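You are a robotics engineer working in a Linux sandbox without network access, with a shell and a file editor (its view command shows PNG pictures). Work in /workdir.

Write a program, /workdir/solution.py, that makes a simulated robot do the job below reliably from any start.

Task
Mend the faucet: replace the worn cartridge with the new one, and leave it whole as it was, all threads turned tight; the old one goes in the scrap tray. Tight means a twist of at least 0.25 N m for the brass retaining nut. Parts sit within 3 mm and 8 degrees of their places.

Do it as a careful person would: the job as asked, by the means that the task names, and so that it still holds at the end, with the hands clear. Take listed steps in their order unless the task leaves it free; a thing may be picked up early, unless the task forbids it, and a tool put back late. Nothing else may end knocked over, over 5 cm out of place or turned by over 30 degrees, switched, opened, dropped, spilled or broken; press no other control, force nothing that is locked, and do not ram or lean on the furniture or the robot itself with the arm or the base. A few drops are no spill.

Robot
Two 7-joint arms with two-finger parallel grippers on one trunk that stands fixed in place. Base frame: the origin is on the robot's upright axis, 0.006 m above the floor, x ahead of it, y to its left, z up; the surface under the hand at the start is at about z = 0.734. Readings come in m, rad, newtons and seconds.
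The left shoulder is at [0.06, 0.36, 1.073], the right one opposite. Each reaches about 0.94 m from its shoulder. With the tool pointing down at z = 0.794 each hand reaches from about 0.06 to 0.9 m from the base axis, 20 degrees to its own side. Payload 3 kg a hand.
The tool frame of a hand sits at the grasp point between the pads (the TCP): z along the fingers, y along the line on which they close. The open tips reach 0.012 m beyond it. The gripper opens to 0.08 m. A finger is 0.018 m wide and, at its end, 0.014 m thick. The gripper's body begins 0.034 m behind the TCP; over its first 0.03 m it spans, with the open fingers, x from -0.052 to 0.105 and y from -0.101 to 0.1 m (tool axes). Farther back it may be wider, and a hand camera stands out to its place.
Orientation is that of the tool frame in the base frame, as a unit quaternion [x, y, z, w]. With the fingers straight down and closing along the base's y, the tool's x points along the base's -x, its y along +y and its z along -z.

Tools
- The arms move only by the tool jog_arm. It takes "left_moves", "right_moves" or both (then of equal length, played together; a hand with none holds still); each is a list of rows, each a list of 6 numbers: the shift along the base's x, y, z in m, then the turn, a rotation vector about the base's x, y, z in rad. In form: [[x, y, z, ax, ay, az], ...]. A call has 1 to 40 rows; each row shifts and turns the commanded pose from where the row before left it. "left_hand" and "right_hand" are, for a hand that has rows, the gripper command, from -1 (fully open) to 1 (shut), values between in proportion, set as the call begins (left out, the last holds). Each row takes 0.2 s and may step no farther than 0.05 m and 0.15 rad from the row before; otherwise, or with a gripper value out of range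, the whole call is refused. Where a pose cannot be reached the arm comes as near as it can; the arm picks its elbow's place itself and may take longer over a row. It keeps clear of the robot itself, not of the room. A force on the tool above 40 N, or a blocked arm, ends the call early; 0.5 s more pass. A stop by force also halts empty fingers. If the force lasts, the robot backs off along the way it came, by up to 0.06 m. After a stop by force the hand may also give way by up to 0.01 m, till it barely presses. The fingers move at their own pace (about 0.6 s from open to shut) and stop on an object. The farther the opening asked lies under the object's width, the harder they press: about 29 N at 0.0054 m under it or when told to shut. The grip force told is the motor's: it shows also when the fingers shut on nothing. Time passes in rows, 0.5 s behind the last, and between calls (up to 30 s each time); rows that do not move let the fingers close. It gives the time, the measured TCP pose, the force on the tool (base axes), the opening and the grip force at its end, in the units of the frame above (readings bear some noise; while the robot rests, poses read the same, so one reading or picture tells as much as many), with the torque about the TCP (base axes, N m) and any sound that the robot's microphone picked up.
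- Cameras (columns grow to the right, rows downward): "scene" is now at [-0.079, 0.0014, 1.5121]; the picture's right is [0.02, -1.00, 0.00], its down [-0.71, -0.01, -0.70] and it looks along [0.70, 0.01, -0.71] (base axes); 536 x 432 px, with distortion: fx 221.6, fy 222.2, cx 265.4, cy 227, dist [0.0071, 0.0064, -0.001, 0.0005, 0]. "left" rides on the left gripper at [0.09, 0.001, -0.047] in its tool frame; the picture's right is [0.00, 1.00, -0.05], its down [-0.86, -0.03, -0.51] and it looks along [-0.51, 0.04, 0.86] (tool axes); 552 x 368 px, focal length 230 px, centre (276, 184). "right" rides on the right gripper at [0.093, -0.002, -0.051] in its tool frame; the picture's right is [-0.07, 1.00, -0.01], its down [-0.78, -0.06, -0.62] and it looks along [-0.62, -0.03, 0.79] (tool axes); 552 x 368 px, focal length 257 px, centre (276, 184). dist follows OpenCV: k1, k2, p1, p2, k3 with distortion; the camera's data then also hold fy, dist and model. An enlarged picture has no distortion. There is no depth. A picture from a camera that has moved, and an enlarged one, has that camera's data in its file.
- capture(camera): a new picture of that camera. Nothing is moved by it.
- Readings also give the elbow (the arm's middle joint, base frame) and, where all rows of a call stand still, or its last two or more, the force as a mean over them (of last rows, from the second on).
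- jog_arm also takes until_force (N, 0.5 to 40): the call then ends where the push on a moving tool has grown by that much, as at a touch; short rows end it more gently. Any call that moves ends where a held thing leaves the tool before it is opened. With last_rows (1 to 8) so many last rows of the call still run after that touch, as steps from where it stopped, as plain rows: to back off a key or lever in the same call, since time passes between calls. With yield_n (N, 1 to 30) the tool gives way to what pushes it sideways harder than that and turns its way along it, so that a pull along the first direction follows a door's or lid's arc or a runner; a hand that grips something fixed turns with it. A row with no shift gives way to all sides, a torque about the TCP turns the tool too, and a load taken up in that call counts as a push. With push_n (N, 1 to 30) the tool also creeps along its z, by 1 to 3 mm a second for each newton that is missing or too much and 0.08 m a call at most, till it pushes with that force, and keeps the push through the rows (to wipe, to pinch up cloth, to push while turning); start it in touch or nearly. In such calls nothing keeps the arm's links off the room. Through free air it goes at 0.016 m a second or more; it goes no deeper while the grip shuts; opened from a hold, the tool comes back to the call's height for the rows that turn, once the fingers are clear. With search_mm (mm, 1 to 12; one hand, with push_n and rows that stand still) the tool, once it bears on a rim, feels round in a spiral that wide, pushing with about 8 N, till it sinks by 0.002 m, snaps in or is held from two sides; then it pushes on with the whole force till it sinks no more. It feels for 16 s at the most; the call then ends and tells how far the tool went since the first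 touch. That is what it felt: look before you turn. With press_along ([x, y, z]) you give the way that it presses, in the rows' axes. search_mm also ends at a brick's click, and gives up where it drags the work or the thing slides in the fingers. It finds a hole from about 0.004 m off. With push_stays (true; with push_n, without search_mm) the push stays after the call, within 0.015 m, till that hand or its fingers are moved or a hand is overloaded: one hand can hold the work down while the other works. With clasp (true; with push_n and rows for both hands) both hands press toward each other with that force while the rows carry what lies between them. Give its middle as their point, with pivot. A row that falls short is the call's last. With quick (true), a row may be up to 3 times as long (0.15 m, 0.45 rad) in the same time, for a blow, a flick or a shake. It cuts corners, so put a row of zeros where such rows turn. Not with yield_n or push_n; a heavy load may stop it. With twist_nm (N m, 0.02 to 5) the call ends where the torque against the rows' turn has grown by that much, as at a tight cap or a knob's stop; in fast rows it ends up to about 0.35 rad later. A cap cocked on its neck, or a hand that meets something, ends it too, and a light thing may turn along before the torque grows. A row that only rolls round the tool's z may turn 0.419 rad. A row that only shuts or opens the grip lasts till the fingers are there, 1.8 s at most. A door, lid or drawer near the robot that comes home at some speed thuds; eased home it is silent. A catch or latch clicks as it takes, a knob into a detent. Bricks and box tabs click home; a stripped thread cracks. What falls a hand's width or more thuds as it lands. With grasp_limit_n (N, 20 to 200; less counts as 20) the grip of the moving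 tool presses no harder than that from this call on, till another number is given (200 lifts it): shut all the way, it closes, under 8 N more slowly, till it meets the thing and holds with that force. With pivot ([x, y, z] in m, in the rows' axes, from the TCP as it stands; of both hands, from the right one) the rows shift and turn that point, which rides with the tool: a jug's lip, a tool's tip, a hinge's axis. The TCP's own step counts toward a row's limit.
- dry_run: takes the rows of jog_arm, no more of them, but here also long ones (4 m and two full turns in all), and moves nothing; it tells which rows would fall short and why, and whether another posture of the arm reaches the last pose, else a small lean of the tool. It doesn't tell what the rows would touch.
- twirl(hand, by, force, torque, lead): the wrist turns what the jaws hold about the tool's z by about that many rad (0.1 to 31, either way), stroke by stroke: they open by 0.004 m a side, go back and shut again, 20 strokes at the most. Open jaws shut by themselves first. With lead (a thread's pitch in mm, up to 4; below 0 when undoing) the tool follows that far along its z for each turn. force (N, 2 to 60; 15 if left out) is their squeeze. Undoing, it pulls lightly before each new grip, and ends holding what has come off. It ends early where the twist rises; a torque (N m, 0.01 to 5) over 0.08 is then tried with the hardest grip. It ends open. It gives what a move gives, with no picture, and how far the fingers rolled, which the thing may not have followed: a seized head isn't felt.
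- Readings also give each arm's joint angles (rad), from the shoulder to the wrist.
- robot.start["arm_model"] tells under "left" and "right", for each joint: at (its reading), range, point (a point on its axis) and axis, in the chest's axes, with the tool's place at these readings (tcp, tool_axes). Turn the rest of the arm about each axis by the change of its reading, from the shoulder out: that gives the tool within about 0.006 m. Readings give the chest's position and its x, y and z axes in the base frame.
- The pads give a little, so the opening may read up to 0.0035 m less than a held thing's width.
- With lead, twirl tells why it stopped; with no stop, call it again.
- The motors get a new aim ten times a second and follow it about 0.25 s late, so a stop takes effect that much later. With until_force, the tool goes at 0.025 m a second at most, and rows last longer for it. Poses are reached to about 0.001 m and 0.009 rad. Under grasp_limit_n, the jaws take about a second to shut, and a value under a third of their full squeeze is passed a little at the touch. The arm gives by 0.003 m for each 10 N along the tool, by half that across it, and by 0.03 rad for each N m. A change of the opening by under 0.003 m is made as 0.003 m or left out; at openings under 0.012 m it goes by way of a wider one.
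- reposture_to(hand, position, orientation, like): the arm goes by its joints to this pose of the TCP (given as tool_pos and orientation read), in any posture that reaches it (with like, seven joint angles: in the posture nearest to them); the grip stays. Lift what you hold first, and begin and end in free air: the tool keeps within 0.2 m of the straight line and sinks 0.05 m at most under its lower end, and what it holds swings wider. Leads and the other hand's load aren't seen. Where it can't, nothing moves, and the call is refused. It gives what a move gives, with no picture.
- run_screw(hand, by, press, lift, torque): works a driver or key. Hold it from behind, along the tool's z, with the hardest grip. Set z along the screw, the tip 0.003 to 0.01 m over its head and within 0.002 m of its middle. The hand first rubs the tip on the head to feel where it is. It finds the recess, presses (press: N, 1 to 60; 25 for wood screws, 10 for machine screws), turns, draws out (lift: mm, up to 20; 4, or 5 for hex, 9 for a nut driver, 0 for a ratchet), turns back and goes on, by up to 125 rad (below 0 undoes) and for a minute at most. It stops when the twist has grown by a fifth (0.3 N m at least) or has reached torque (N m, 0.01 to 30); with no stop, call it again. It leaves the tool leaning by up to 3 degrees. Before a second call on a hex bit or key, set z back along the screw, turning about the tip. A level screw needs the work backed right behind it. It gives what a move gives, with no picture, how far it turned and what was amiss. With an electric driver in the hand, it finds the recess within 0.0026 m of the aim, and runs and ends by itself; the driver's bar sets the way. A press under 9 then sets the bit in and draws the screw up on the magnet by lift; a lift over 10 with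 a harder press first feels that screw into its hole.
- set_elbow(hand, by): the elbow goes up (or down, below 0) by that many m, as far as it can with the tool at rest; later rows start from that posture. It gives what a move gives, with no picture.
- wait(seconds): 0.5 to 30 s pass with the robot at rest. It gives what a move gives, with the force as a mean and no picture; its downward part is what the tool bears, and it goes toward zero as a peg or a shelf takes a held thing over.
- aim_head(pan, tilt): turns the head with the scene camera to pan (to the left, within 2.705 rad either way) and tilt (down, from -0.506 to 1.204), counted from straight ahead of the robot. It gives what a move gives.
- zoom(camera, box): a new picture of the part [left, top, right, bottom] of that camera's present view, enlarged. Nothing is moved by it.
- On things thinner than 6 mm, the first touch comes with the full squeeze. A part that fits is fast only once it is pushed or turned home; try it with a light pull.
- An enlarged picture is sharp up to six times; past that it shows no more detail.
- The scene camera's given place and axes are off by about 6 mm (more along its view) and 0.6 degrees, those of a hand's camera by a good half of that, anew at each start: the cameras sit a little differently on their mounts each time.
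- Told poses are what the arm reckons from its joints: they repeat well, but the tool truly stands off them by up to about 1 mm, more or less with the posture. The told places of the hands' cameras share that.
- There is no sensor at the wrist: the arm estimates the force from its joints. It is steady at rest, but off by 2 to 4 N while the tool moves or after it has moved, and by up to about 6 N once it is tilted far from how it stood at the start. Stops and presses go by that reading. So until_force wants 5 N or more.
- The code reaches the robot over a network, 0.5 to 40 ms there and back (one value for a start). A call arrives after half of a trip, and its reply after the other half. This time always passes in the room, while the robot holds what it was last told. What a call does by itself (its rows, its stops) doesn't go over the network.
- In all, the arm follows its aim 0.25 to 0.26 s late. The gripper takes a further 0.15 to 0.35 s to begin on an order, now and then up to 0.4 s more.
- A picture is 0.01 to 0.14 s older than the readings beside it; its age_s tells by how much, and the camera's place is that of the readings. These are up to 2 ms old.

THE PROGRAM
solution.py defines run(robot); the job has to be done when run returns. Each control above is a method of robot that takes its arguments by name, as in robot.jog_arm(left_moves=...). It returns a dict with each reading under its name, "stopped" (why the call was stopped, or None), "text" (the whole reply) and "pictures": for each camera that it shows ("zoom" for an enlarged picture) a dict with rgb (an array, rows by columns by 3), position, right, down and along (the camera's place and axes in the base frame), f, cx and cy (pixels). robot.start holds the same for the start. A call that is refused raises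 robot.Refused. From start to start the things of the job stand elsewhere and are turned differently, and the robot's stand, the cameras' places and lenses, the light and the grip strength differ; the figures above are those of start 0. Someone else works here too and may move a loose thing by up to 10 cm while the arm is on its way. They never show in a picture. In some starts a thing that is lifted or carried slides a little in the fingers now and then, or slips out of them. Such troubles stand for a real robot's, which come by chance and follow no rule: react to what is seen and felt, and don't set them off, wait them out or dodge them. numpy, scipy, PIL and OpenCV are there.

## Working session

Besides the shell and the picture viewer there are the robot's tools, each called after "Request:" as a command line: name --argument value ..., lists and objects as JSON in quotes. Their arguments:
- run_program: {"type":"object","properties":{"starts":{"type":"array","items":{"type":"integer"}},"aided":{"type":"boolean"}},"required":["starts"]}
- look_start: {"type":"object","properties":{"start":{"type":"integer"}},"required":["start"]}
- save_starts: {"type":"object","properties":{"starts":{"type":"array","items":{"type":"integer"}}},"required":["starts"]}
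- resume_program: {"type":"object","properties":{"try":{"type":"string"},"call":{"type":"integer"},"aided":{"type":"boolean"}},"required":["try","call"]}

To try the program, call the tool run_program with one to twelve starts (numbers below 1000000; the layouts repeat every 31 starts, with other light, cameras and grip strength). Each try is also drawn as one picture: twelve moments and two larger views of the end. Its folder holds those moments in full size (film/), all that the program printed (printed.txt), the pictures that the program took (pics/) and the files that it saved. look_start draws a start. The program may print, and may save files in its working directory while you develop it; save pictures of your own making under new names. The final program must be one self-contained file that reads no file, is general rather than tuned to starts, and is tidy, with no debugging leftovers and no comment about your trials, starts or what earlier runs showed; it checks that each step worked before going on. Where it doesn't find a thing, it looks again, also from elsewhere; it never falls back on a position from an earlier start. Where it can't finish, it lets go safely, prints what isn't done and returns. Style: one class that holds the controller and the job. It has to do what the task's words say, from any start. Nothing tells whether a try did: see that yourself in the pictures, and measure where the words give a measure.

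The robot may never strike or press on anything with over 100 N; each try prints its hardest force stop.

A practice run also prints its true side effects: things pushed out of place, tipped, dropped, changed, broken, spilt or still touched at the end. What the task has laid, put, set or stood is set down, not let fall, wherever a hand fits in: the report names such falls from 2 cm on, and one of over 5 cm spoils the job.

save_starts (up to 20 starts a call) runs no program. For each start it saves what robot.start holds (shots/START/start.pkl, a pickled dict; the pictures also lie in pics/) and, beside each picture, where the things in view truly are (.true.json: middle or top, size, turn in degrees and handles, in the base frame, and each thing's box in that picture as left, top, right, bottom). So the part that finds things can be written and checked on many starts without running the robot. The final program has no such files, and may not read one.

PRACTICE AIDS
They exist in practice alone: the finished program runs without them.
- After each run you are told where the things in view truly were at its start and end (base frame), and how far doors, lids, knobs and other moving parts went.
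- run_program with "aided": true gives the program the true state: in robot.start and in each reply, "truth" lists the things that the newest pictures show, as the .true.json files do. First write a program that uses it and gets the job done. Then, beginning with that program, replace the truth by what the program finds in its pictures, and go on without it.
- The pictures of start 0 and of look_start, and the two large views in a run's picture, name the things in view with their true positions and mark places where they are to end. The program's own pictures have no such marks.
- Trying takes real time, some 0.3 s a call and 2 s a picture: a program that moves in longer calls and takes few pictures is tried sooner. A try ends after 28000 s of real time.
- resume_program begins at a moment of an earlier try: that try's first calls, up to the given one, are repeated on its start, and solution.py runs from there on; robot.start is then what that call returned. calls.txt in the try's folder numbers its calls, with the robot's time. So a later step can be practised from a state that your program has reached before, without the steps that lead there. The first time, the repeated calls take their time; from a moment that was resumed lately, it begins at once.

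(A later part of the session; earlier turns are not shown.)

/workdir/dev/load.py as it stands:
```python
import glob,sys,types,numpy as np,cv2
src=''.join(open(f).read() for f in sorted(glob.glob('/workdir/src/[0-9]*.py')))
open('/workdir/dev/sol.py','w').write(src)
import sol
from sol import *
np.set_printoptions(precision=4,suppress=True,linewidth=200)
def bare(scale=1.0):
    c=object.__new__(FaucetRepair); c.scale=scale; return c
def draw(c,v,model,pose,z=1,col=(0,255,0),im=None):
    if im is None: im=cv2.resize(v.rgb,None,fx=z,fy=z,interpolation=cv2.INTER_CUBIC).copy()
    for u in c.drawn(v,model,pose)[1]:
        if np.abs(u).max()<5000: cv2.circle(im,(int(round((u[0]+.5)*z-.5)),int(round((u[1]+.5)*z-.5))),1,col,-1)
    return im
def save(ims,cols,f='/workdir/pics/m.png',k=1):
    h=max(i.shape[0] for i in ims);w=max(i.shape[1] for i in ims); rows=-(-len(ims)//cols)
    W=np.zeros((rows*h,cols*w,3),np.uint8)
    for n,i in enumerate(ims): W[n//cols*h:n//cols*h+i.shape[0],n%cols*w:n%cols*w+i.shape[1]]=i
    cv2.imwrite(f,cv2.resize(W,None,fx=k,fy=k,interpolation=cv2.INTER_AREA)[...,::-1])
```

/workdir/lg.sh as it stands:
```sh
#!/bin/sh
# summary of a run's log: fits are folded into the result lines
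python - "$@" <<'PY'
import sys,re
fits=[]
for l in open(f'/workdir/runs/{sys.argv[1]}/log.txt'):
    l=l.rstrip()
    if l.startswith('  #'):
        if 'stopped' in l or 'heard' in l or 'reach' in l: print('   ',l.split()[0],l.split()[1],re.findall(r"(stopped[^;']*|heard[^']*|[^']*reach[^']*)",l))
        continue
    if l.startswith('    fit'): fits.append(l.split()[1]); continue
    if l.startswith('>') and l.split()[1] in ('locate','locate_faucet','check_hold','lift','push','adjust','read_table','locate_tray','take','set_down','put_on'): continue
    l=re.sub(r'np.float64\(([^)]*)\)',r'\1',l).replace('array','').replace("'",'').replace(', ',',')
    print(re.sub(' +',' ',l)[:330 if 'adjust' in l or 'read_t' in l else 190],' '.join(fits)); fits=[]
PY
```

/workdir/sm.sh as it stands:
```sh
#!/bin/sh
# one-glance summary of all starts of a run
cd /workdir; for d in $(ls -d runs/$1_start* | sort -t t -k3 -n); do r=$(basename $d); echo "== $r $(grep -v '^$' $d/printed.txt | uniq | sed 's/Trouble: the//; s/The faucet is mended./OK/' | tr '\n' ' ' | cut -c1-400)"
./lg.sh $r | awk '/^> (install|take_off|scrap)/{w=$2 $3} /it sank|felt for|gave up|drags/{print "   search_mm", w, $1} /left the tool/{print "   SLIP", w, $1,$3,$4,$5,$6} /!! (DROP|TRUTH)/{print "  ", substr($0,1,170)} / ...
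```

```bash
cd /workdir && cat dev/drop.py dev/ed.py; cat dev/wrap.py dev/full.py; cat dev/mock.py
```

```text
def tweak(c):
    """dev: opens the jaws at a random row of some carries, as a stand-in for a slip"""
    import random
    rnd=random.Random(); og=c.jog; st=dict(todo=None,count={})
    DROPS={n:1 for n in rnd.sample(['dome','nut','worn cartridge','new cartridge'],2)}
    ol=c.lift
    def lift(h,n):
        st['todo']=None; r=ol(h,n)
        if st['count'].get(n,0)<DROPS.get(n,0) or (n=='lever' and 'new cartridge' in c.mounted and n not in st['count']): st['todo']=rnd.uniform(0.03,0.22)
        return r
    c.lift=lift
    def jog(h,rows,**o):
        rows=np.asarray(rows,float)
        if c.held and st['todo'] is not None and not o:
            d=np.cumsum(np.linalg.norm(rows[:,:2],axis=1))
            if d[-1]>st['todo']:
                k=int(np.searchsorted(d,st['todo']))+1; st['todo']=None; n=c.held.name; st['count'][n]=st['count'].get(n,0)+1
                og(h,rows[:k]); c.note('!! DROP',n,pose_s(c,c.poses[n]),'height',round(c.poses[n][2,3]-c.table,3),'off',round(float(c.off_axis(c.poses[n])),3))
                w=c.held.width; c.lose(n); og(h,[rows[k-1]*[1,1,0,0,0,0]*0.6]*3,**{h+'_hand':float(1-(w+0.012)/0.04)}); c.set_jaws(h,0)
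                raise RuntimeError(f'the {n} DROP')
            st['todo']-=d[-1]
        return og(h,rows,**o)
    c.jog=jog
    osr=c.search
    def search(n):
        try: return osr(n)
        except RuntimeError: c.note('!! TRUTH',n,[(v['centre'],v['yaw'],v['tilt'],v['foot_top_z']) for k,v in c.truth.items() if n in k]); raise
    c.search=search
def sub(p,a,b):
    p='/workdir/src/'+p; s=open(p).read(); assert s.count(a)==1,(p,a,s.count(a)); open(p,'w').write(s.replace(a,b))
def method(p,name,new):
    """replace a whole method"""
    import re
    p='/workdir/src/'+p; s=open(p).read(); a=s.index(f'    def {name}(')
    m=re.search(r'\n\n+(?=    (def |@|# ---)|def )',s[a:]); b=a+m.start()+1 if m else len(s)
    open(p,'w').write(s[:a]+new.strip('\n')+'\n'+s[b:])

import pickle, traceback, time
def wrapped_run(robot, job):
    """dev: logs every call to log.txt, keeps pictures and truth, pads the output"""
    np.set_printoptions(precision=4,suppress=True,linewidth=220)
    c=FaucetRepair(robot); c.truth={}; c.kept=[]; c.n=0; log=open('log.txt','w'); c.logf=log
    def note(*a): print(*a,file=log,flush=True)
    c.note=note
    for t in robot.start.get('truth') or []:
        if 'centre' in t: c.truth[t['name']]=t
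    class R:
        Refused=robot.Refused; start=robot.start
        def __getattr__(s,control):
            def f(**k):
                c.n+=1
                r=getattr(robot,control)(**k)
                for t in r.get('truth') or []:
                    if 'centre' in t: c.truth[t['name']]=t
                h=k.get('hand') or k.get('camera') or ('left' if 'left_moves' in k else 'right' if 'right_moves' in k else c.working or 'left')
                if 'time_s' in r:
                    rows=k.get(h+'_moves'); o={a:b for a,b in k.items() if not a.endswith('_moves')}
                    extra=[l for l in r['text'].split('\n') if l and not l.startswith(('left_','right_','chest','head ','time_s'))]
                    note(f"  #{c.n} {r['time_s']} {control} {h[0]}",(len(rows),np.round(np.sum(rows,0)*[1e3,1e3,1e3,57.3,57.3,57.3],1).tolist()) if rows else '',o or '','->',r[h+'_tool_pos'],'F',r[h+'_wrist_force'],'M',r[h+'_torque'],'w',r[h+'_grip_width'],r[h+'_finger_force'],'q7',r[h+'_joint angles'][6],extra or '')
                else: note(f"  #{c.n} {control}",k)
                return r
            return f
    c.robot=R()
    try: job(c)
    except BaseException: note(traceback.format_exc()); print('CRASH',traceback.format_exc()[-600:])
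    note('cpu',time.process_time())
    pickle.dump((c.truth,c.kept),open('kept.pkl','wb'))
    print('\n'*3000)

def pose_s(c,p):
    e=Rotation.from_matrix(p[:3,:3]).as_euler('ZYX',degrees=True)
    return f"{np.round(p[:3,3]*1e3,1).tolist()} ypr {np.round(e,1).tolist()}"
TN={'lever':'faucet lever','dome':'dome cover','nut':'retaining nut'}
def trace(c):
    import builtins, warnings; warnings.simplefilter('ignore')
    globals()['print']=lambda *a,**k:(builtins.print(*a,**k), 'file' in k or not str(a[0]).strip() or c.note('!!',*a))
    def wrap(n,after=None):
        f=getattr(c,n)
        def g(*a,**k):
            c.note('>',n,[x for x in a if isinstance(x,(str,float,int))],c.readings['time_s']); t=time.process_time()
            r=f(*a,**k)
            if after: c.note('<',n,after(r,*a),f'cpu {time.process_time()-t:.1f}')
            return r
        setattr(c,n,g)
    def tr(name):
        t=[v for k,v in c.truth.items() if name in k]
        return (t[0]['centre'],t[0]['yaw'],t[0]['tilt'],t[0]['foot_top_z']) if t else ''
    for n in 'take_off scrap install withdraw recover take set_aside set_down put_on press_home unscrew tighten draw_tight'.split(): wrap(n)
    wrap('locate',lambda r,h,n:(n,pose_s(c,c.poses[n]),'over seat',round(c.height_over_seat(n)*1e3,1),round(float(c.off_axis(c.poses[n]))*1e3,1),tr(n)))
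    wrap('search',lambda r,n:(n,pose_s(c,c.poses[n]),tr(n)))
    wrap('locate_faucet',lambda r,h:(pose_s(c,c.poses['faucet']),tr('kitchen')))
    wrap('locate_tray',lambda r,h:(pose_s(c,c.tray[0]),c.tray[1],tr('scrap')))
    wrap('check_hold',lambda r:(c.held.name,pose_s(c,np.linalg.inv(c.held.hold@DOWN))))
    wrap('lift',lambda r,h,n:(n,pose_s(c,np.linalg.inv(c.held.hold@DOWN)),c.held.width))
    wrap('push',lambda r,h,*a:(r,c.strain*1e3,c.force(h),c.sounds,c.held and round(c.height_over_seat(c.held.name)*1e3,1),c.held and round((c.poses[c.held.name][2,3]-c.table)*1e3,1)))
    wrap('read_table',lambda r,v:(r,{k:pose_s(c,c.poses[k]) for k in ('faucet','leaflet','new cartridge') if k in c.poses},c.tray and (pose_s(c,c.tray[0]),c.tray[1])))
    wrap('adjust',lambda r,s:({h:np.round(np.array(m)*1e3,2).tolist() for h,m in r.items()},{h:np.round(m*1e3,1).tolist() for h,m in c.mounts.items()},c.scale,pose_s(c,c.poses['faucet'])))
    of=c.fit
    def fit(*a,**k):
        r=of(*a,**k); c.note('    fit',round(r[1],2),pose_s(c,r[0])); return r
    c.fit=fit
    for n in ('zoom','capture'):
        def mk(n,f):
            def g(hand,*a):
                v=f(hand,*a)
                c.kept.append(dict(n=c.n,kind=n,hand=hand,args=a,picture=v.picture,clear=np.packbits(v.clear),tool=c.tool(hand),mount=c.mounts[hand].copy(),scale=c.scale,table=c.table,
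                    poses=dict(c.poses),mounted=list(c.mounted),held=c.held and dict(vars(c.held)),truth=dict(c.truth),opening=c.opening(hand),by=traceback.extract_stack()[-2].name))
                return v
            return g
        setattr(c,n,mk(n,getattr(c,n)))
def job(c):
    trace(c); tweak(c); c.run()
def tweak(c): pass
def run(robot): wrapped_run(robot,job)
import sys,pickle,copy,time; sys.path.insert(0,'/workdir/dev')
from load import *
from multiprocessing import Pool
W=pickle.load(open('/workdir/dev/worlds.pkl','rb'))
class Rb:
    class Refused(Exception): pass
    def __init__(s):
        s.t={h:FaucetRepair.frame((0.45,0.52*SIDES[h],1.16))@DOWN for h in SIDES}; s.w={h:0.08 for h in SIDES}; s.c=None; s.time=0; s.start=s.read(); s.span=0
    def read(s):
        r=dict(text='',stopped=None)
        for h in SIDES:
            r.update({h+'_tool_pos':s.t[h][:3,3].copy(),h+'_orientation':Rotation.from_matrix(s.t[h][:3,:3]).as_quat(),h+'_grip_width':s.w[h],h+'_finger_force':29,h+'_wrist_force':[0,0,0],h+'_torque':[0,0,0]})
        return r
    def wait(s,**k): return s.read()
    def jog_arm(s,**k):
        h='left' if 'left_moves' in k else 'right'
        assert 1<=len(k[h+'_moves'])<=40
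        for row in np.array(k[h+'_moves']):
            assert np.linalg.norm(row[:3])<=0.05 and np.linalg.norm(row[3:])<=0.15,row
            t=s.t[h]; t0=s.c.posture(h,t[None]).turn[0]; t[:3,3]+=row[:3]; t[:3,:3]=Rotation.from_rotvec(row[3:]).as_matrix()@t[:3,:3]
            a=s.c.posture(h,t[None]); s.span=max(s.span,a.span[0])
            if a.span[0]>0.719 or abs(a.turn[0])>2.89 or abs(a.turn[0]-t0)>1 or a.bend[0]>0.985: s.c.out.append(f'LIMIT {a.span[0]:.3f} {a.turn[0]:.2f} {a.bend[0]:.2f}')
        s.time+=0.5+0.2*len(k[h+'_moves'])
        if h+'_hand' in k: s.w[h]=0.04*(1-k[h+'_hand'])
        return s.read()
class M(FaucetRepair):
    def prepare(s): pass
    def raise_elbow(s,h): pass
    def locate(s,h,n):
        for _ in s.close_up(h,n): s.far=max(s.far,np.linalg.norm(s.tool(h)[:3,3]-s.middle(n)))
    def locate_faucet(s,h): s.locate(h,'body')
    def capture(s,*a): pass
    def find_tray(s,v): return True
    def check_hold(s): pass
    def check_seated(s,n,p=0): s.locate(s.working,n)
    def grip(s,h,n):
        s.robot.w[h]=float(s.width_at(n,s.tool(h))); s.readings.update(s.robot.read())
    def lift(s,h,n):
        s.out.append(f"{n.split()[0]}:{h[0]}{s.tilt(s.tool(h)@DOWN)/DEG:.0f}"); super().lift(h,n)
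    def push(s,h,f,d):
        if s.held:
            n=s.held.name; s.nudge(h,-UP*(s.height_over_seat(n) if s.off_axis(s.poses[n])<0.01 else 0.004)); s.sounds=['snap']
        return True
    def set_down(s,g,h):
        if len(g)==1: s.out.append(f'->{g[0][0,3]:.2f},{g[0][1,3]:.2f}')
        super().set_down(g,h)
    def unscrew(s):
        h=s.nearest_hand(s.middle('nut')); s.locate(h,'nut')
        for k,st in enumerate(s.strokes(h,1)):
            s.turn_nut(h,st,8*DEG)
            if k: s.out.append(f'stroke {st/DEG:.0f}'); return s.lift(h,'nut')
    def tighten(s): pass
    def install(s,n):
        if s.flip and n not in s.flipped and n in FLIP:
            s.flipped.add(n); g=s.flip; p=g.choice(FLIP[n]); r=s.rests(n,[p]); r=r[g.integers(len(r))]
            s.poses[n]=s.shifted(r,[*s.middle(n)[:2],s.table]); s.out.append(f'[{p}]')
        super().install(n)
    def scrap(s,n):
        super().scrap(n)
        if s.flip: s.out=[]
FLIP={'new cartridge':[90],'nut':[90,180],'dome':[90,180]}
def one(arg):
    L,seed=arg; r=Rb(); c=M(r); r.c=c; c.out=[]; c.far=0; c.working=None
    for k,v in copy.deepcopy(W[L]).items(): setattr(c,k,v)
    c.flip=seed>=10 and np.random.default_rng(seed*100+L); c.flipped=set()
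    if 0<seed<10:
        g=np.random.default_rng(seed*100+L)
        for _ in range(100):
            what=['new cartridge','tray'][seed%2]; a=g.uniform(0,7); d=g.uniform(0.05,0.1)*np.array([np.cos(a),np.sin(a),0])
            p=c.shifted(c.tray[0] if what=='tray' else c.poses[what],d)
            if c.distance(p[:3,3],c.obstacles([what]),flat=True)>(0.08 if what=='tray' else 0.03): break
        if what=='tray': c.tray=(p,c.tray[1])
        else: c.poses[what]=p
        c.out.append(f'{what[:4]}@{p[0,3]:.2f},{p[1,3]:.2f}')
    sol.print=lambda x:c.out.append(x) if x not in c.out else None
    t=time.process_time(); c.run()
    return f"{L}/{seed} "+' '.join(c.out).replace('The faucet is mended.','OK')[:330]+f" t{r.time:.0f} cpu{time.process_time()-t:.0f} span{r.span:.3f} far{c.far:.2f}"
if __name__=='__main__':
    seeds=[int(a) for a in sys.argv[1].split(',')]; Ls=[int(a) for a in sys.argv[2:]] or range(16)
    for o in Pool(2).imap(one,[(L,s) for s in seeds for L in Ls]): print(o)
```

```bash
cd /workdir && ./sm.sh 025; ./sm.sh 026; ./sm.sh 028 | cut -c1-260
```

```text
== 025_start1  nut slipped out of the fingers.  worn cartridge is not where it should be.  nut does not go onto the faucet. OK 
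   SLIP take_off[nut] #159 ['stopped in row 9
   < search (nut,[675.1,-112.4,845.0] ypr [17.5,14.0,0.0],([0.677,-0.111,0.86],-24.0,16,[0.837,0.884])) cpu 4.9 0.24 0.5
   search_mm install[nut] #324
   search_mm install[lever] #491
== 025_start2 OK 
== 025_start3 OK 
   search_mm install[nut] #284
   search_mm install[dome] #399
== 025_start5  new cartridge does not sit in its place. OK 
   search_mm install[new #222
== 025_start7 OK 
   search_mm install[nut] #281
   search_mm install[dome] #371
== 025_start9  nut slipped out of the fingers. OK 
   SLIP take_off[nut] #146 ['stopped in row 4
   < search (nut,[630.0,-7.7,843.9] ypr [-151.2,0.0,0.0],([0.631,-0.008,0.861],-20.0,0,[0.845,0.878])) cpu 4.9 0.23 0.54
   search_mm install[nut] #291
== 025_start10 OK 
   search_mm install[nut] #294
== 025_start11 OK 
== 026_start1 OK 
   search_mm install[nut] #354
   search_mm install[dome] #499
== 026_start32 OK 
== 026_start34  right hand was stopped: stopped in row 12 (right hand): the force on the tool changed by as much as was asked; the commanded pose now lies on the row's line, as far along as the tool got.  nut is not where it should be. OK 
   install[nut]     #340 479.7 ['stopped in row 12 (right hand): the force on the tool changed by as much as was asked']
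   install[nut] !! Trouble: the right hand was stopped: stopped in row 12 (right hand): the force on the tool changed by as much as was 
   < search (nut,[562.6,-116.4,738.6] ypr [-2.8,0.0,0.0],([0.562,-0.116,0.753],-76.0,0,[0.738,0.769])) cpu 4.0 0.73
== 026_start35  fingers did not close on the dome.  dome is not where it should be. OK 
   search_mm install[nut] #333
   < search (dome,[427.7,-58.5,747.5] ypr [0.0,0.0,0.0],([0.428,-0.058,0.767],-138.0,0,[0.747,0.787])) cpu 3.7 0.67
== 026_start37 OK 
== 026_start38 OK 
   search_mm install[nut] #360
== 026_start39 OK 
   search_mm install[nut] #357
== 026_start42 OK 
   search_mm install[nut] #346
== 026_start43 OK 
== 026_start44 Trouble: faucet, leaflet, scrap tray and new cartridge were not all found.  new cartridge slipped out of the fingers. OK 
   SLIP install[new #446 ['stopped in row 5
   < search (new cartridge,[745.0,304.2,753.6] ypr [-0.0,0.0,0.0],([0.747,0.304,0.791],0.0,0,[0.753,0.83])) cpu 2.9 0.58
   search_mm install[nut] #552
== 026_start45  worn cartridge slipped out of the fingers.  worn cartridge was not found. Not done: scrap the worn cartridge, fit the new cartridge, fit the nut, fit the dome, fit the lever. 
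   SLIP scrap[worn #201 ['heard: thud', 'stopped in
   scrap[worn     #201 327.7 ['heard: thud', 'stopped in row 6 (left hand): the held thing left the tool']
   < search (worn cartridge,[489.5,110.2,760.2] ypr [149.3,90.0,0.0],([0.458,0.13,0.76],-121.0,90,[0.742,0.778])) cpu 5.6 0.34
== 026_start46 OK 
   search_mm install[nut] #369
== 028_start93  dome DROP.  new cartridge DROP.  new cartridge was not found. Not done: fit the new cartridge, fit the nut, fit the dome, fit the lever. 
   !! DROP dome [542.8,-128.8,865.6] ypr [-30.0,-0.0,-0.0] height 0.131 off 0.156 
   take_off[dome]     #114 182.9 ['heard: thud']
   < search (dome,[547.3,-137.4,733.1] ypr [-0.0,0.0,0.0],([0.547,-0.138,0.755],-120.0,0,[0.734,0.776])) cpu 4.5 0.67 0.78 0.78
   !! DROP new cartridge [698.8,-170.3,820.7] ypr [4.1,-0.2,0.0] height 0.086 off 0.165 
   !! TRUTH new cartridge [([0.691,-0.128,0.773],-168.0,47,[0.733,0.813])] 0.26 0.16 0.16 0.29 0.29 0.16 0.16 0.22 0.3 0.2 0.16 0.32 0.0 0.16 0.16
   !! TRUTH new cartridge [([0.691,-0.128,0.773],-168.0,47,[0.733,0.813])] 0.18 0.18 0.41 0.14 0.25 0.18 0.0 0.22 0.22 0.18 0.19 0.24 0.25
   !! TRUTH new cartridge [([0.691,-0.128,0.773],-168.0,47,[0.733,0.813])] 0.25 0.16 0.18 0.25 0.35 0.21 0.31 0.15 0.18 0.17 0.19 0.26 0.31 0.23 0.28 0.24 0.25
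   !! TRUTH new cartridge [([0.691,-0.128,0.773],-168.0,47,[0.733,0.813])] 0.27 0.15 0.14 0.28 0.28 0.16 0.17 0.21 0.24 0.18 0.16 0.33 0.0 0.15 0.16
   !! TRUTH new cartridge [([0.691,-0.128,0.773],-168.0,47,[0.733,0.813])] 0.18 0.19 0.4 0.2 0.26 0.25 0.0 0.15 0.14 0.25 0.21 0.2 0.23 0.22 0.24
   !! TRUTH new cartridge [([0.691,-0.128,0.773],-168.0,47,[0.733,0.813])] 0.24 0.15 0.17 0.25 0.34 0.21 0.31 0.14 0.18 0.21 0.18 0.12 0.13 0.26 0.29 0.2 0.31 0.25 0.25
   !! TRUTH new cartridge [([0.691,-0.128,0.773],-168.0,47,[0.733,0.813])] 0.27 0.14 0.15 0.29 0.27 0.16 0.16 0.22 0.25 0.18 0.16 0.33 0.0 0.15 0.15
== 028_start94  nut DROP.  nut is not where it should be.  hand has no room or no reach there.  nut slipped out of the fingers.  hand has no room or no reach there. Not done: take off the nut, scrap the worn cartridge, fit the new cartridge, fit the nut, fit t
   !! DROP nut [759.4,-179.0,921.2] ypr [-119.9,-0.1,-0.1] height 0.178 off 0.11 
   take_off[nut]     #189 324.8 ['heard: thud']
   < search (nut,[766.0,-192.5,765.3] ypr [-99.4,83.9,88.4],([0.751,-0.19,0.766],-98.0,90,[0.733,0.798])) cpu 5.6 0.51 0.26 0.46 0.56
   < search (nut,[735.9,-188.6,765.3] ypr [-91.7,84.0,-83.6],([0.751,-0.19,0.766],-98.0,90,[0.733,0.798])) cpu 5.8 0.45 0.29 0.4 0.52
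   SLIP take_off[nut] #274 ['stopped in row 5
   < search (nut,[748.6,-190.2,780.8] ypr [-154.5,-20.0,160.7],([0.742,-0.187,0.767],-169.0,152,[0.739,0.796])) cpu 6.1 0.32 0.28 0.19 0.63
== 028_start95  worn cartridge DROP.  hand has no room or no reach there. Not done: scrap the worn cartridge, fit the new cartridge, fit the nut, fit the dome, fit the lever. 
   !! DROP worn cartridge [670.5,124.4,901.9] ypr [30.9,-0.7,-1.4] height 0.152 off 0.183 
   scrap[worn     #220 378.9 ['heard: thud']
   < search (worn cartridge,[641.7,127.5,767.6] ypr [158.4,90.0,0.0],([0.606,0.141,0.766],-112.0,90,[0.747,0.785])) cpu 7.4 0.41 0.51 0.51
== 028_start96  nut DROP.  new cartridge DROP.  hand has no room or no reach there. Not done: fit the new cartridge, fit the nut, fit the dome, fit the lever. 
   !! DROP nut [530.4,-104.0,814.1] ypr [150.0,0.0,-0.0] height 0.075 off 0.183 
   < search (nut,[521.6,-106.6,739.0] ypr [29.8,0.0,0.0],([0.521,-0.107,0.753],14.0,0,[0.738,0.769])) cpu 4.9 0.62 0.72 0.72
   !! DROP new cartridge [748.2,-58.3,937.7] ypr [9.8,-8.8,2.9] height 0.198 off 0.047 
   install[new     #311 462.6 ['heard: thud']
   < search (new cartridge,[799.3,-53.0,754.0] ypr [64.0,74.7,3.0],([0.815,-0.024,0.762],-23.0,75,[0.733,0.792])) cpu 8.6 0.4 0.32 0.28 0.56
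== 028_start97  worn cartridge DROP.  new cartridge DROP.  lever DROP. OK 
   !! DROP worn cartridge [555.5,70.2,886.6] ypr [13.1,0.2,0.3] height 0.139 off 0.071 
   < search (worn cartridge,[484.4,57.3,764.4] ypr [156.3,90.0,0.0],([0.451,0.072,0.764],66.0,90,[0.74,0.789])) cpu 8.2 0.34 0.25 0.49 0.5
   !! DROP new cartridge [634.4,-59.7,906.6] ypr [13.7,-0.4,0.2] height 0.159 off 0.083 
   install[new     #284 448.4 ['heard: thud']
   < search (new cartridge,[639.3,-38.4,767.6] ypr [-0.0,0.0,0.0],([0.639,-0.038,0.804],-42.0,0,[0.767,0.841])) cpu 8.7 0.61 0.23 0.72 0.72
   !! DROP lever [686.6,-169.1,956.1] ypr [63.3,0.3,-0.2] height 0.208 off 0.203 
   install[lever]     #554 823.8 ['heard: thud']
   < search (lever,[686.4,-140.7,747.7] ypr [61.4,0.0,0.0],([0.703,-0.111,0.76],-153.0,0,[0.747,0.773])) cpu 13.6 0.6 0.71 0.71
== 028_start99  dome DROP.  nut DROP.  dome does not go onto the faucet.  left hand was stopped: stopped in row 10 (left hand): the force on the tool changed by as much as was asked; the commanded pose now lies on the row's line, as far along as the tool got. 
   !! DROP dome [506.9,209.2,894.7] ypr [29.8,0.0,0.1] height 0.15 off 0.178 
   take_off[dome]     #119 186.5 ['heard: thud']
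   < search (dome,[514.4,336.7,772.4] ypr [85.2,90.0,0.0],([0.517,0.355,0.771],-5.0,90,[0.732,0.81])) cpu 23.4 0.22 0.17 0.17 0.29 0.37 0.32 0.35 0.13 0.2 0.45 0.3 0.41 0.41
   !! DROP nut [551.9,27.4,957.3] ypr [-31.5,-0.3,-0.3] height 0.213 off 0.023 
   install[nut]     #399 574.3 ['heard: thud, thud']
   < search (nut,[416.2,-1.8,743.8] ypr [20.3,0.0,0.0],([0.417,-0.001,0.76],125.0,0,[0.743,0.777])) cpu 5.9 0.7 0.25 0.81 0.8
   search_mm install[dome] #634
   install[dome]     #650 940.6 ['stopped in row 10 (left hand): the force on the tool changed by as much as was asked']
   install[dome] !! Trouble: the left hand was stopped: stopped in row 10 (left hand): the force on the tool changed by as much as was as
   install[dome]     #664 955.9 ['stopped in row 10 (left hand): the force on the tool changed by as much as was asked']
   install[dome] !! Trouble: the left hand was stopped: stopped in row 10 (left hand): the force on the tool changed by as much as was as
   install[dome]     #678 970.7 ['stopped in row 10 (left hand): the force on the tool changed by as much as was asked']
   install[dome] !! Trouble: the left hand was stopped: stopped in row 10 (left hand): the force on the tool changed by as much as was as
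   install[dome]     #692 987.9 ['stopped in row 10 (left hand): the force on the tool changed by as much as was asked']
   install[dome] !! Trouble: the left hand was stopped: stopped in row 10 (left hand): the force on the tool changed by as much as was as
   install[dome]     #706 1003.4 ['stopped in row 10 (left hand): the force on the tool changed by as much as was asked']
   install[dome] !! Trouble: the left hand was stopped: stopped in row 10 (left hand): the force on the tool changed by as much as was as
   install[dome]     #720 1018.2 ['stopped in row 10 (left hand): the force on the tool changed by as much as was asked']
   install[dome] !! Trouble: the left hand was stopped: stopped in row 10 (left hand): the force on the tool changed by as much as was as
   install[dome]     #738 1038.1 ['stopped in row 1 (left hand): the force on the tool passed its limit at 42 N (the readings are from af
   search_mm install[dome] #742
== 028_start101  dome DROP.  new cartridge DROP.  hand has no room or no reach there.  nut slipped out of the fingers.  lever DROP.  hand has no room or no reach there.  left hand was stopped: stopped in row 6 (left hand): the force on the tool changed by as m
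   !! DROP dome [685.3,-147.8,916.7] ypr [-9.9,0.0,-0.3] height 0.185 off 0.049 
   take_off[dome]     #119 182.6 ['heard: thud']
   < search (dome,[688.7,-160.4,751.3] ypr [-0.0,0.0,0.0],([0.689,-0.16,0.772],-110.0,0,[0.752,0.792])) cpu 5.4 0.52 0.36 0.71 0.71
   !! DROP new cartridge [635.5,-214.3,830.8] ypr [2.8,-0.4,0.2] height 0.099 off 0.121 
   < search (new cartridge,[758.9,-262.5,748.4] ypr [-133.2,90.0,0.0],([0.734,-0.289,0.749],-43.0,90,[0.724,0.774])) cpu 8.5 0.56 0.12 0.7 0.7
   SLIP install[nut] #440 ['stopped in row 3
   < search (nut,[646.6,-430.0,732.2] ypr [31.5,0.0,0.0],([0.647,-0.43,0.748],108.0,0,[0.732,0.764])) cpu 3.2 0.6 0.77 0.77
   !! DROP lever [637.5,-93.0,943.1] ypr [62.1,9.0,0.2] height 0.211 off 0.038 
   install[lever]     #682 919.3 ['heard: thud']
   < search (lever,[569.5,-73.6,735.1] ypr [-156.0,0.0,0.0],([0.536,-0.082,0.745],50.0,179,[0.731,0.758])) cpu 15.6 0.31 0.17 0.38 0.39
   install[lever]     #730 997.1 ['stopped in row 6 (left hand): the force on the tool changed by as much as was asked']
   install[lever] !! Trouble: the left hand was stopped: stopped in row 6 (left hand): the force on the tool changed by as much as was ask
   install[lever]     #736 1004.1 ['stopped in row 6 (left hand): the force on the tool changed by as much as was asked']
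   install[lever] !! Trouble: the left hand was stopped: stopped in row 6 (left hand): the force on the tool changed by as much as was ask
   install[lever]     #742 1011.4 ['stopped in row 6 (left hand): the force on the tool changed by as much as was asked']
   install[lever] !! Trouble: the left hand was stopped: stopped in row 6 (left hand): the force on the tool changed by as much as was ask
   install[lever]     #748 1018.3 ['stopped in row 6 (left hand): the force on the tool changed by as much as was asked']
   install[lever] !! Trouble: the left hand was stopped: stopped in row 6 (left hand): the force on the tool changed by as much as was ask
   install[lever]     #754 1025.2 ['stopped in row 6 (left hand): the force on the tool changed by as much as was asked']
   install[lever] !! Trouble: the left hand was stopped: stopped in row 6 (left hand): the force on the tool changed by as much as was ask
   install[lever]     #760 1032.2 ['stopped in row 7 (left hand): the force on the tool changed by as much as was asked']
   install[lever] !! Trouble: the left hand was stopped: stopped in row 7 (left hand): the force on the tool changed by as much as was ask
   install[lever]     #766 1039.0 ['stopped in row 6 (left hand): the force on the tool changed by as much as was asked']
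   install[lever] !! Trouble: the left hand was stopped: stopped in row 6 (left hand): the force on the tool changed by as much as was ask
   install[lever]     #772 1045.9 ['stopped in row 6 (left hand): the force on the tool changed by as much as was asked']
   install[lever] !! Trouble: the left hand was stopped: stopped in row 6 (left hand): the force on the tool changed by as much as was ask
   install[lever]     #778 1053.3 ['stopped in row 6 (left hand): the force on the tool changed by as much as was asked']
   install[lever] !! Trouble: the left hand was stopped: stopped in row 6 (left hand): the force on the tool changed by as much as was ask
   install[lever]     #784 1060.2 ['stopped in row 6 (left hand): the force on the tool changed by as much as was asked']
   install[lever] !! Trouble: the left hand was stopped: stopped in row 6 (left hand): the force on the tool changed by as much as was ask
   install[lever]     #790 1067.2 ['stopped in row 6 (left hand): the force on the tool changed by as much as was asked']
   install[lever] !! Trouble: the left hand was stopped: stopped in row 6 (left hand): the force on the tool changed by as much as was ask
   install[lever]     #800 1077.0 ['stopped in row 1 (left hand): the force on the tool passed its limit at 41 N (the readings are from af
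== 028_start102  nut DROP.  right hand fell short of its goal. Not done: take off the nut, scrap the worn cartridge, fit the new cartridge, fit the nut, fit the dome, fit the lever. 
   !! DROP nut [562.9,-80.8,930.0] ypr [-171.6,-0.1,-0.3] height 0.188 off 0.1 
   take_off[nut]     #187 313.8 ['heard: thud']
   < search (nut,[490.1,-130.6,774.4] ypr [-174.3,0.0,-180.0],([0.49,-0.13,0.758],20.0,180,[0.741,0.774])) cpu 5.5 0.53 0.24 0.76 0.76
== 028_start104  nut DROP.  hand has no room or no reach there.  new cartridge DROP.  left hand was stopped: stopped in row 13 (left hand): the force on the tool changed by as much as was asked; the commanded pose now lies on the row's line, as far along as th
   !! DROP nut [741.3,304.0,918.6] ypr [-97.1,0.3,-0.2] height 0.183 off 0.147 
   take_off[nut]     #200 326.1 ['heard: thud']
   < search (nut,[727.7,226.2,778.9] ypr [-95.2,90.0,0.0],([0.727,0.21,0.779],-6.0,90,[0.745,0.812])) cpu 4.4 0.65 0.56 0.53
   !! DROP new cartridge [744.3,248.6,862.3] ypr [-14.9,-0.4,-0.2] height 0.127 off 0.094 
   install[new     #348 526.1 ['heard: thud']
   < search (new cartridge,[741.6,225.4,754.9] ypr [0.0,0.0,0.0],([0.742,0.225,0.792],11.0,0,[0.755,0.829])) cpu 8.6 0.61 0.22 0.71 0.71
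   install[nut]     #450 645.3 ['stopped in row 13 (left hand): the force on the tool changed by as much as was asked']
   install[nut] !! Trouble: the left hand was stopped: stopped in row 13 (left hand): the force on the tool changed by as much as was as
   install[nut]     #464 661.7 ['stopped in row 12 (left hand): the force on the tool changed by as much as was asked']
   install[nut] !! Trouble: the left hand was stopped: stopped in row 12 (left hand): the force on the tool changed by as much as was as
   install[nut]     #478 679.0 ['stopped in row 13 (left hand): the force on the tool changed by as much as was asked']
   install[nut] !! Trouble: the left hand was stopped: stopped in row 13 (left hand): the force on the tool changed by as much as was as
   install[nut]     #492 693.5 ['stopped in row 13 (left hand): the force on the tool changed by as much as was asked']
   install[nut] !! Trouble: the left hand was stopped: stopped in row 13 (left hand): the force on the tool changed by as much as was as
   install[nut]     #506 710.5 ['stopped in row 15 (left hand): the force on the tool changed by as much as was asked']
   install[nut] !! Trouble: the left hand was stopped: stopped in row 15 (left hand): the force on the tool changed by as much as was as
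   install[nut]     #520 727.5 ['stopped in row 13 (left hand): the force on the tool changed by as much as was asked']
   install[nut] !! Trouble: the left hand was stopped: stopped in row 13 (left hand): the force on the tool changed by as much as was as
   install[nut]     #534 742.3 ['stopped in row 13 (left hand): the force on the tool changed by as much as was asked']
   install[nut] !! Trouble: the left hand was stopped: stopped in row 13 (left hand): the force on the tool changed by as much as was as
   install[nut]     #548 758.8 ['stopped in row 15 (left hand): the force on the tool changed by as much as was asked']
   install[nut] !! Trouble: the left hand was stopped: stopped in row 15 (left hand): the force on the tool changed by as much as was as
== 028_start105  dome DROP.  worn cartridge DROP.  lever DROP.  lever does not go onto the faucet.  right hand was stopped: stopped in row 4 (right hand): the force on the tool changed by as much as was asked; the commanded pose now lies on the row's line, as 
   !! DROP dome [604.7,-325.9,912.9] ypr [-59.8,0.2,0.2] height 0.167 off 0.216 
   take_off[dome]     #116 184.1 ['heard: thud']
   < search (dome,[550.1,-222.8,786.6] ypr [180.0,0.0,180.0],([0.55,-0.224,0.768],46.0,179,[0.747,0.789])) cpu 4.5 0.59 0.74 0.67
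   !! DROP worn cartridge [758.1,-314.2,890.9] ypr [-8.9,0.3,-0.2] height 0.145 off 0.163 
   scrap[worn     #251 413.9 ['heard: thud']
   < search (worn cartridge,[768.6,-421.6,764.1] ypr [-117.6,90.0,-96.2],([0.734,-0.153,0.869],57.0,0,[0.831,0.906])) cpu 19.7 0.16 0.24 0.3 0.22 0.32 0.26 0.5
   !! DROP lever [792.9,-498.3,823.9] ypr [-167.1,9.9,2.4] height 0.078 off 0.351 
   < search (lever,[776.6,-535.6,749.0] ypr [-173.3,0.0,0.0],([0.742,-0.537,0.759],34.0,179,[0.745,0.773])) cpu 7.0 0.4 0.36 0.36
   install[lever]     #722 1094.3 ['stopped in row 4 (right hand): the force on the tool changed by as much as was asked']
   install[lever] !! Trouble: the right hand was stopped: stopped in row 4 (right hand): the force on the tool changed by as much as was a
   install[lever]     #736 1109.3 ['stopped in row 4 (right hand): the force on the tool changed by as much as was asked']
   install[lever] !! Trouble: the right hand was stopped: stopped in row 4 (right hand): the force on the tool changed by as much as was a
   press_home install[lever]
   !! TRUTH lever [([0.711,-0.207,0.812],83.0,111,[0.763,0.861])] 0.22 0.3 0.14 0.17 0.14 0.15 0.19 0.21 0.2 0.21 0.24 0.17 0.19 0.23 0.17 0.15 0.22
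   !! TRUTH lever [([0.711,-0.207,0.812],83.0,111,[0.763,0.861])] 0.17 0.16 0.19 0.18 0.31 0.18 0.19 0.19 0.17
== 028_start107  worn cartridge DROP.  left hand fell short of its goal.  worn cartridge slipped out of the fingers.  new cartridge DROP.  nut slipped out of the fingers.  lever DROP.  lever does not go onto the faucet. Not done: fit the lever. 
   !! DROP worn cartridge [533.7,136.2,893.2] ypr [29.2,-0.1,-0.4] height 0.151 off 0.171 
   scrap[worn     #216 353.8 ['heard: thud']
   < search (worn cartridge,[532.8,157.8,759.7] ypr [-52.4,90.0,0.0],([0.556,0.128,0.76],38.0,90,[0.737,0.782])) cpu 6.9 0.32 0.46 0.46
   SLIP scrap[worn #282 ['stopped in row 5
   < search (worn cartridge,[515.7,-146.1,759.7] ypr [178.4,90.0,0.0],([0.478,-0.145,0.76],-92.0,90,[0.737,0.782])) cpu 7.1 0.36 0.51 0.51
   !! DROP new cartridge [661.4,-64.7,907.7] ypr [13.2,0.5,0.2] height 0.165 off 0.09 
   install[new     #364 569.5 ['heard: thud']
   < search (new cartridge,[659.1,-53.8,762.5] ypr [0.0,0.0,0.0],([0.659,-0.054,0.799],40.0,0,[0.762,0.837])) cpu 7.8 0.63 0.24 0.72 0.72
   SLIP install[nut] #453 ['stopped in row 4
   < search (nut,[759.4,-55.2,743.2] ypr [29.0,0.0,0.0],([0.759,-0.055,0.758],-46.0,0,[0.742,0.775])) cpu 4.9 0.74 0.77 0.77
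   search_mm install[nut] #501
   !! DROP lever [563.1,-192.4,847.0] ypr [-61.0,0.0,0.0] height 0.105 off 0.165 
   install[lever]     #671 979.2 ['heard: thud']
   < search (lever,[525.2,-179.0,745.1] ypr [-58.8,0.0,0.0],([0.541,-0.21,0.755],151.0,179,[0.741,0.769])) cpu 38.3 0.37 0.11 0.16 0.46 0.1 0.34 0.34
== 028_start108  nut DROP.  worn cartridge DROP.  hand has no room or no reach there. Not done: scrap the worn cartridge, fit the new cartridge, fit the nut, fit the dome, fit the lever. 
   !! DROP nut [712.1,220.2,913.0] ypr [-90.1,0.2,-0.2] height 0.182 off 0.042 
   take_off[nut]     #190 310.6 ['heard: thud']
   < search (nut,[705.3,239.2,750.9] ypr [-0.4,0.0,0.0],([0.706,0.239,0.767],14.0,0,[0.751,0.783])) cpu 5.6 0.67 0.24 0.83 0.83
   !! DROP worn cartridge [791.4,41.5,878.2] ypr [10.6,-5.3,-4.7] height 0.147 off 0.153 
   scrap[worn     #257 399.4 ['heard: thud']
   < search (worn cartridge,[830.4,6.5,748.1] ypr [-29.3,90.0,0.0],([0.862,-0.011,0.748],61.0,90,[0.726,0.771])) cpu 7.2 0.39 0.4 0.4
```

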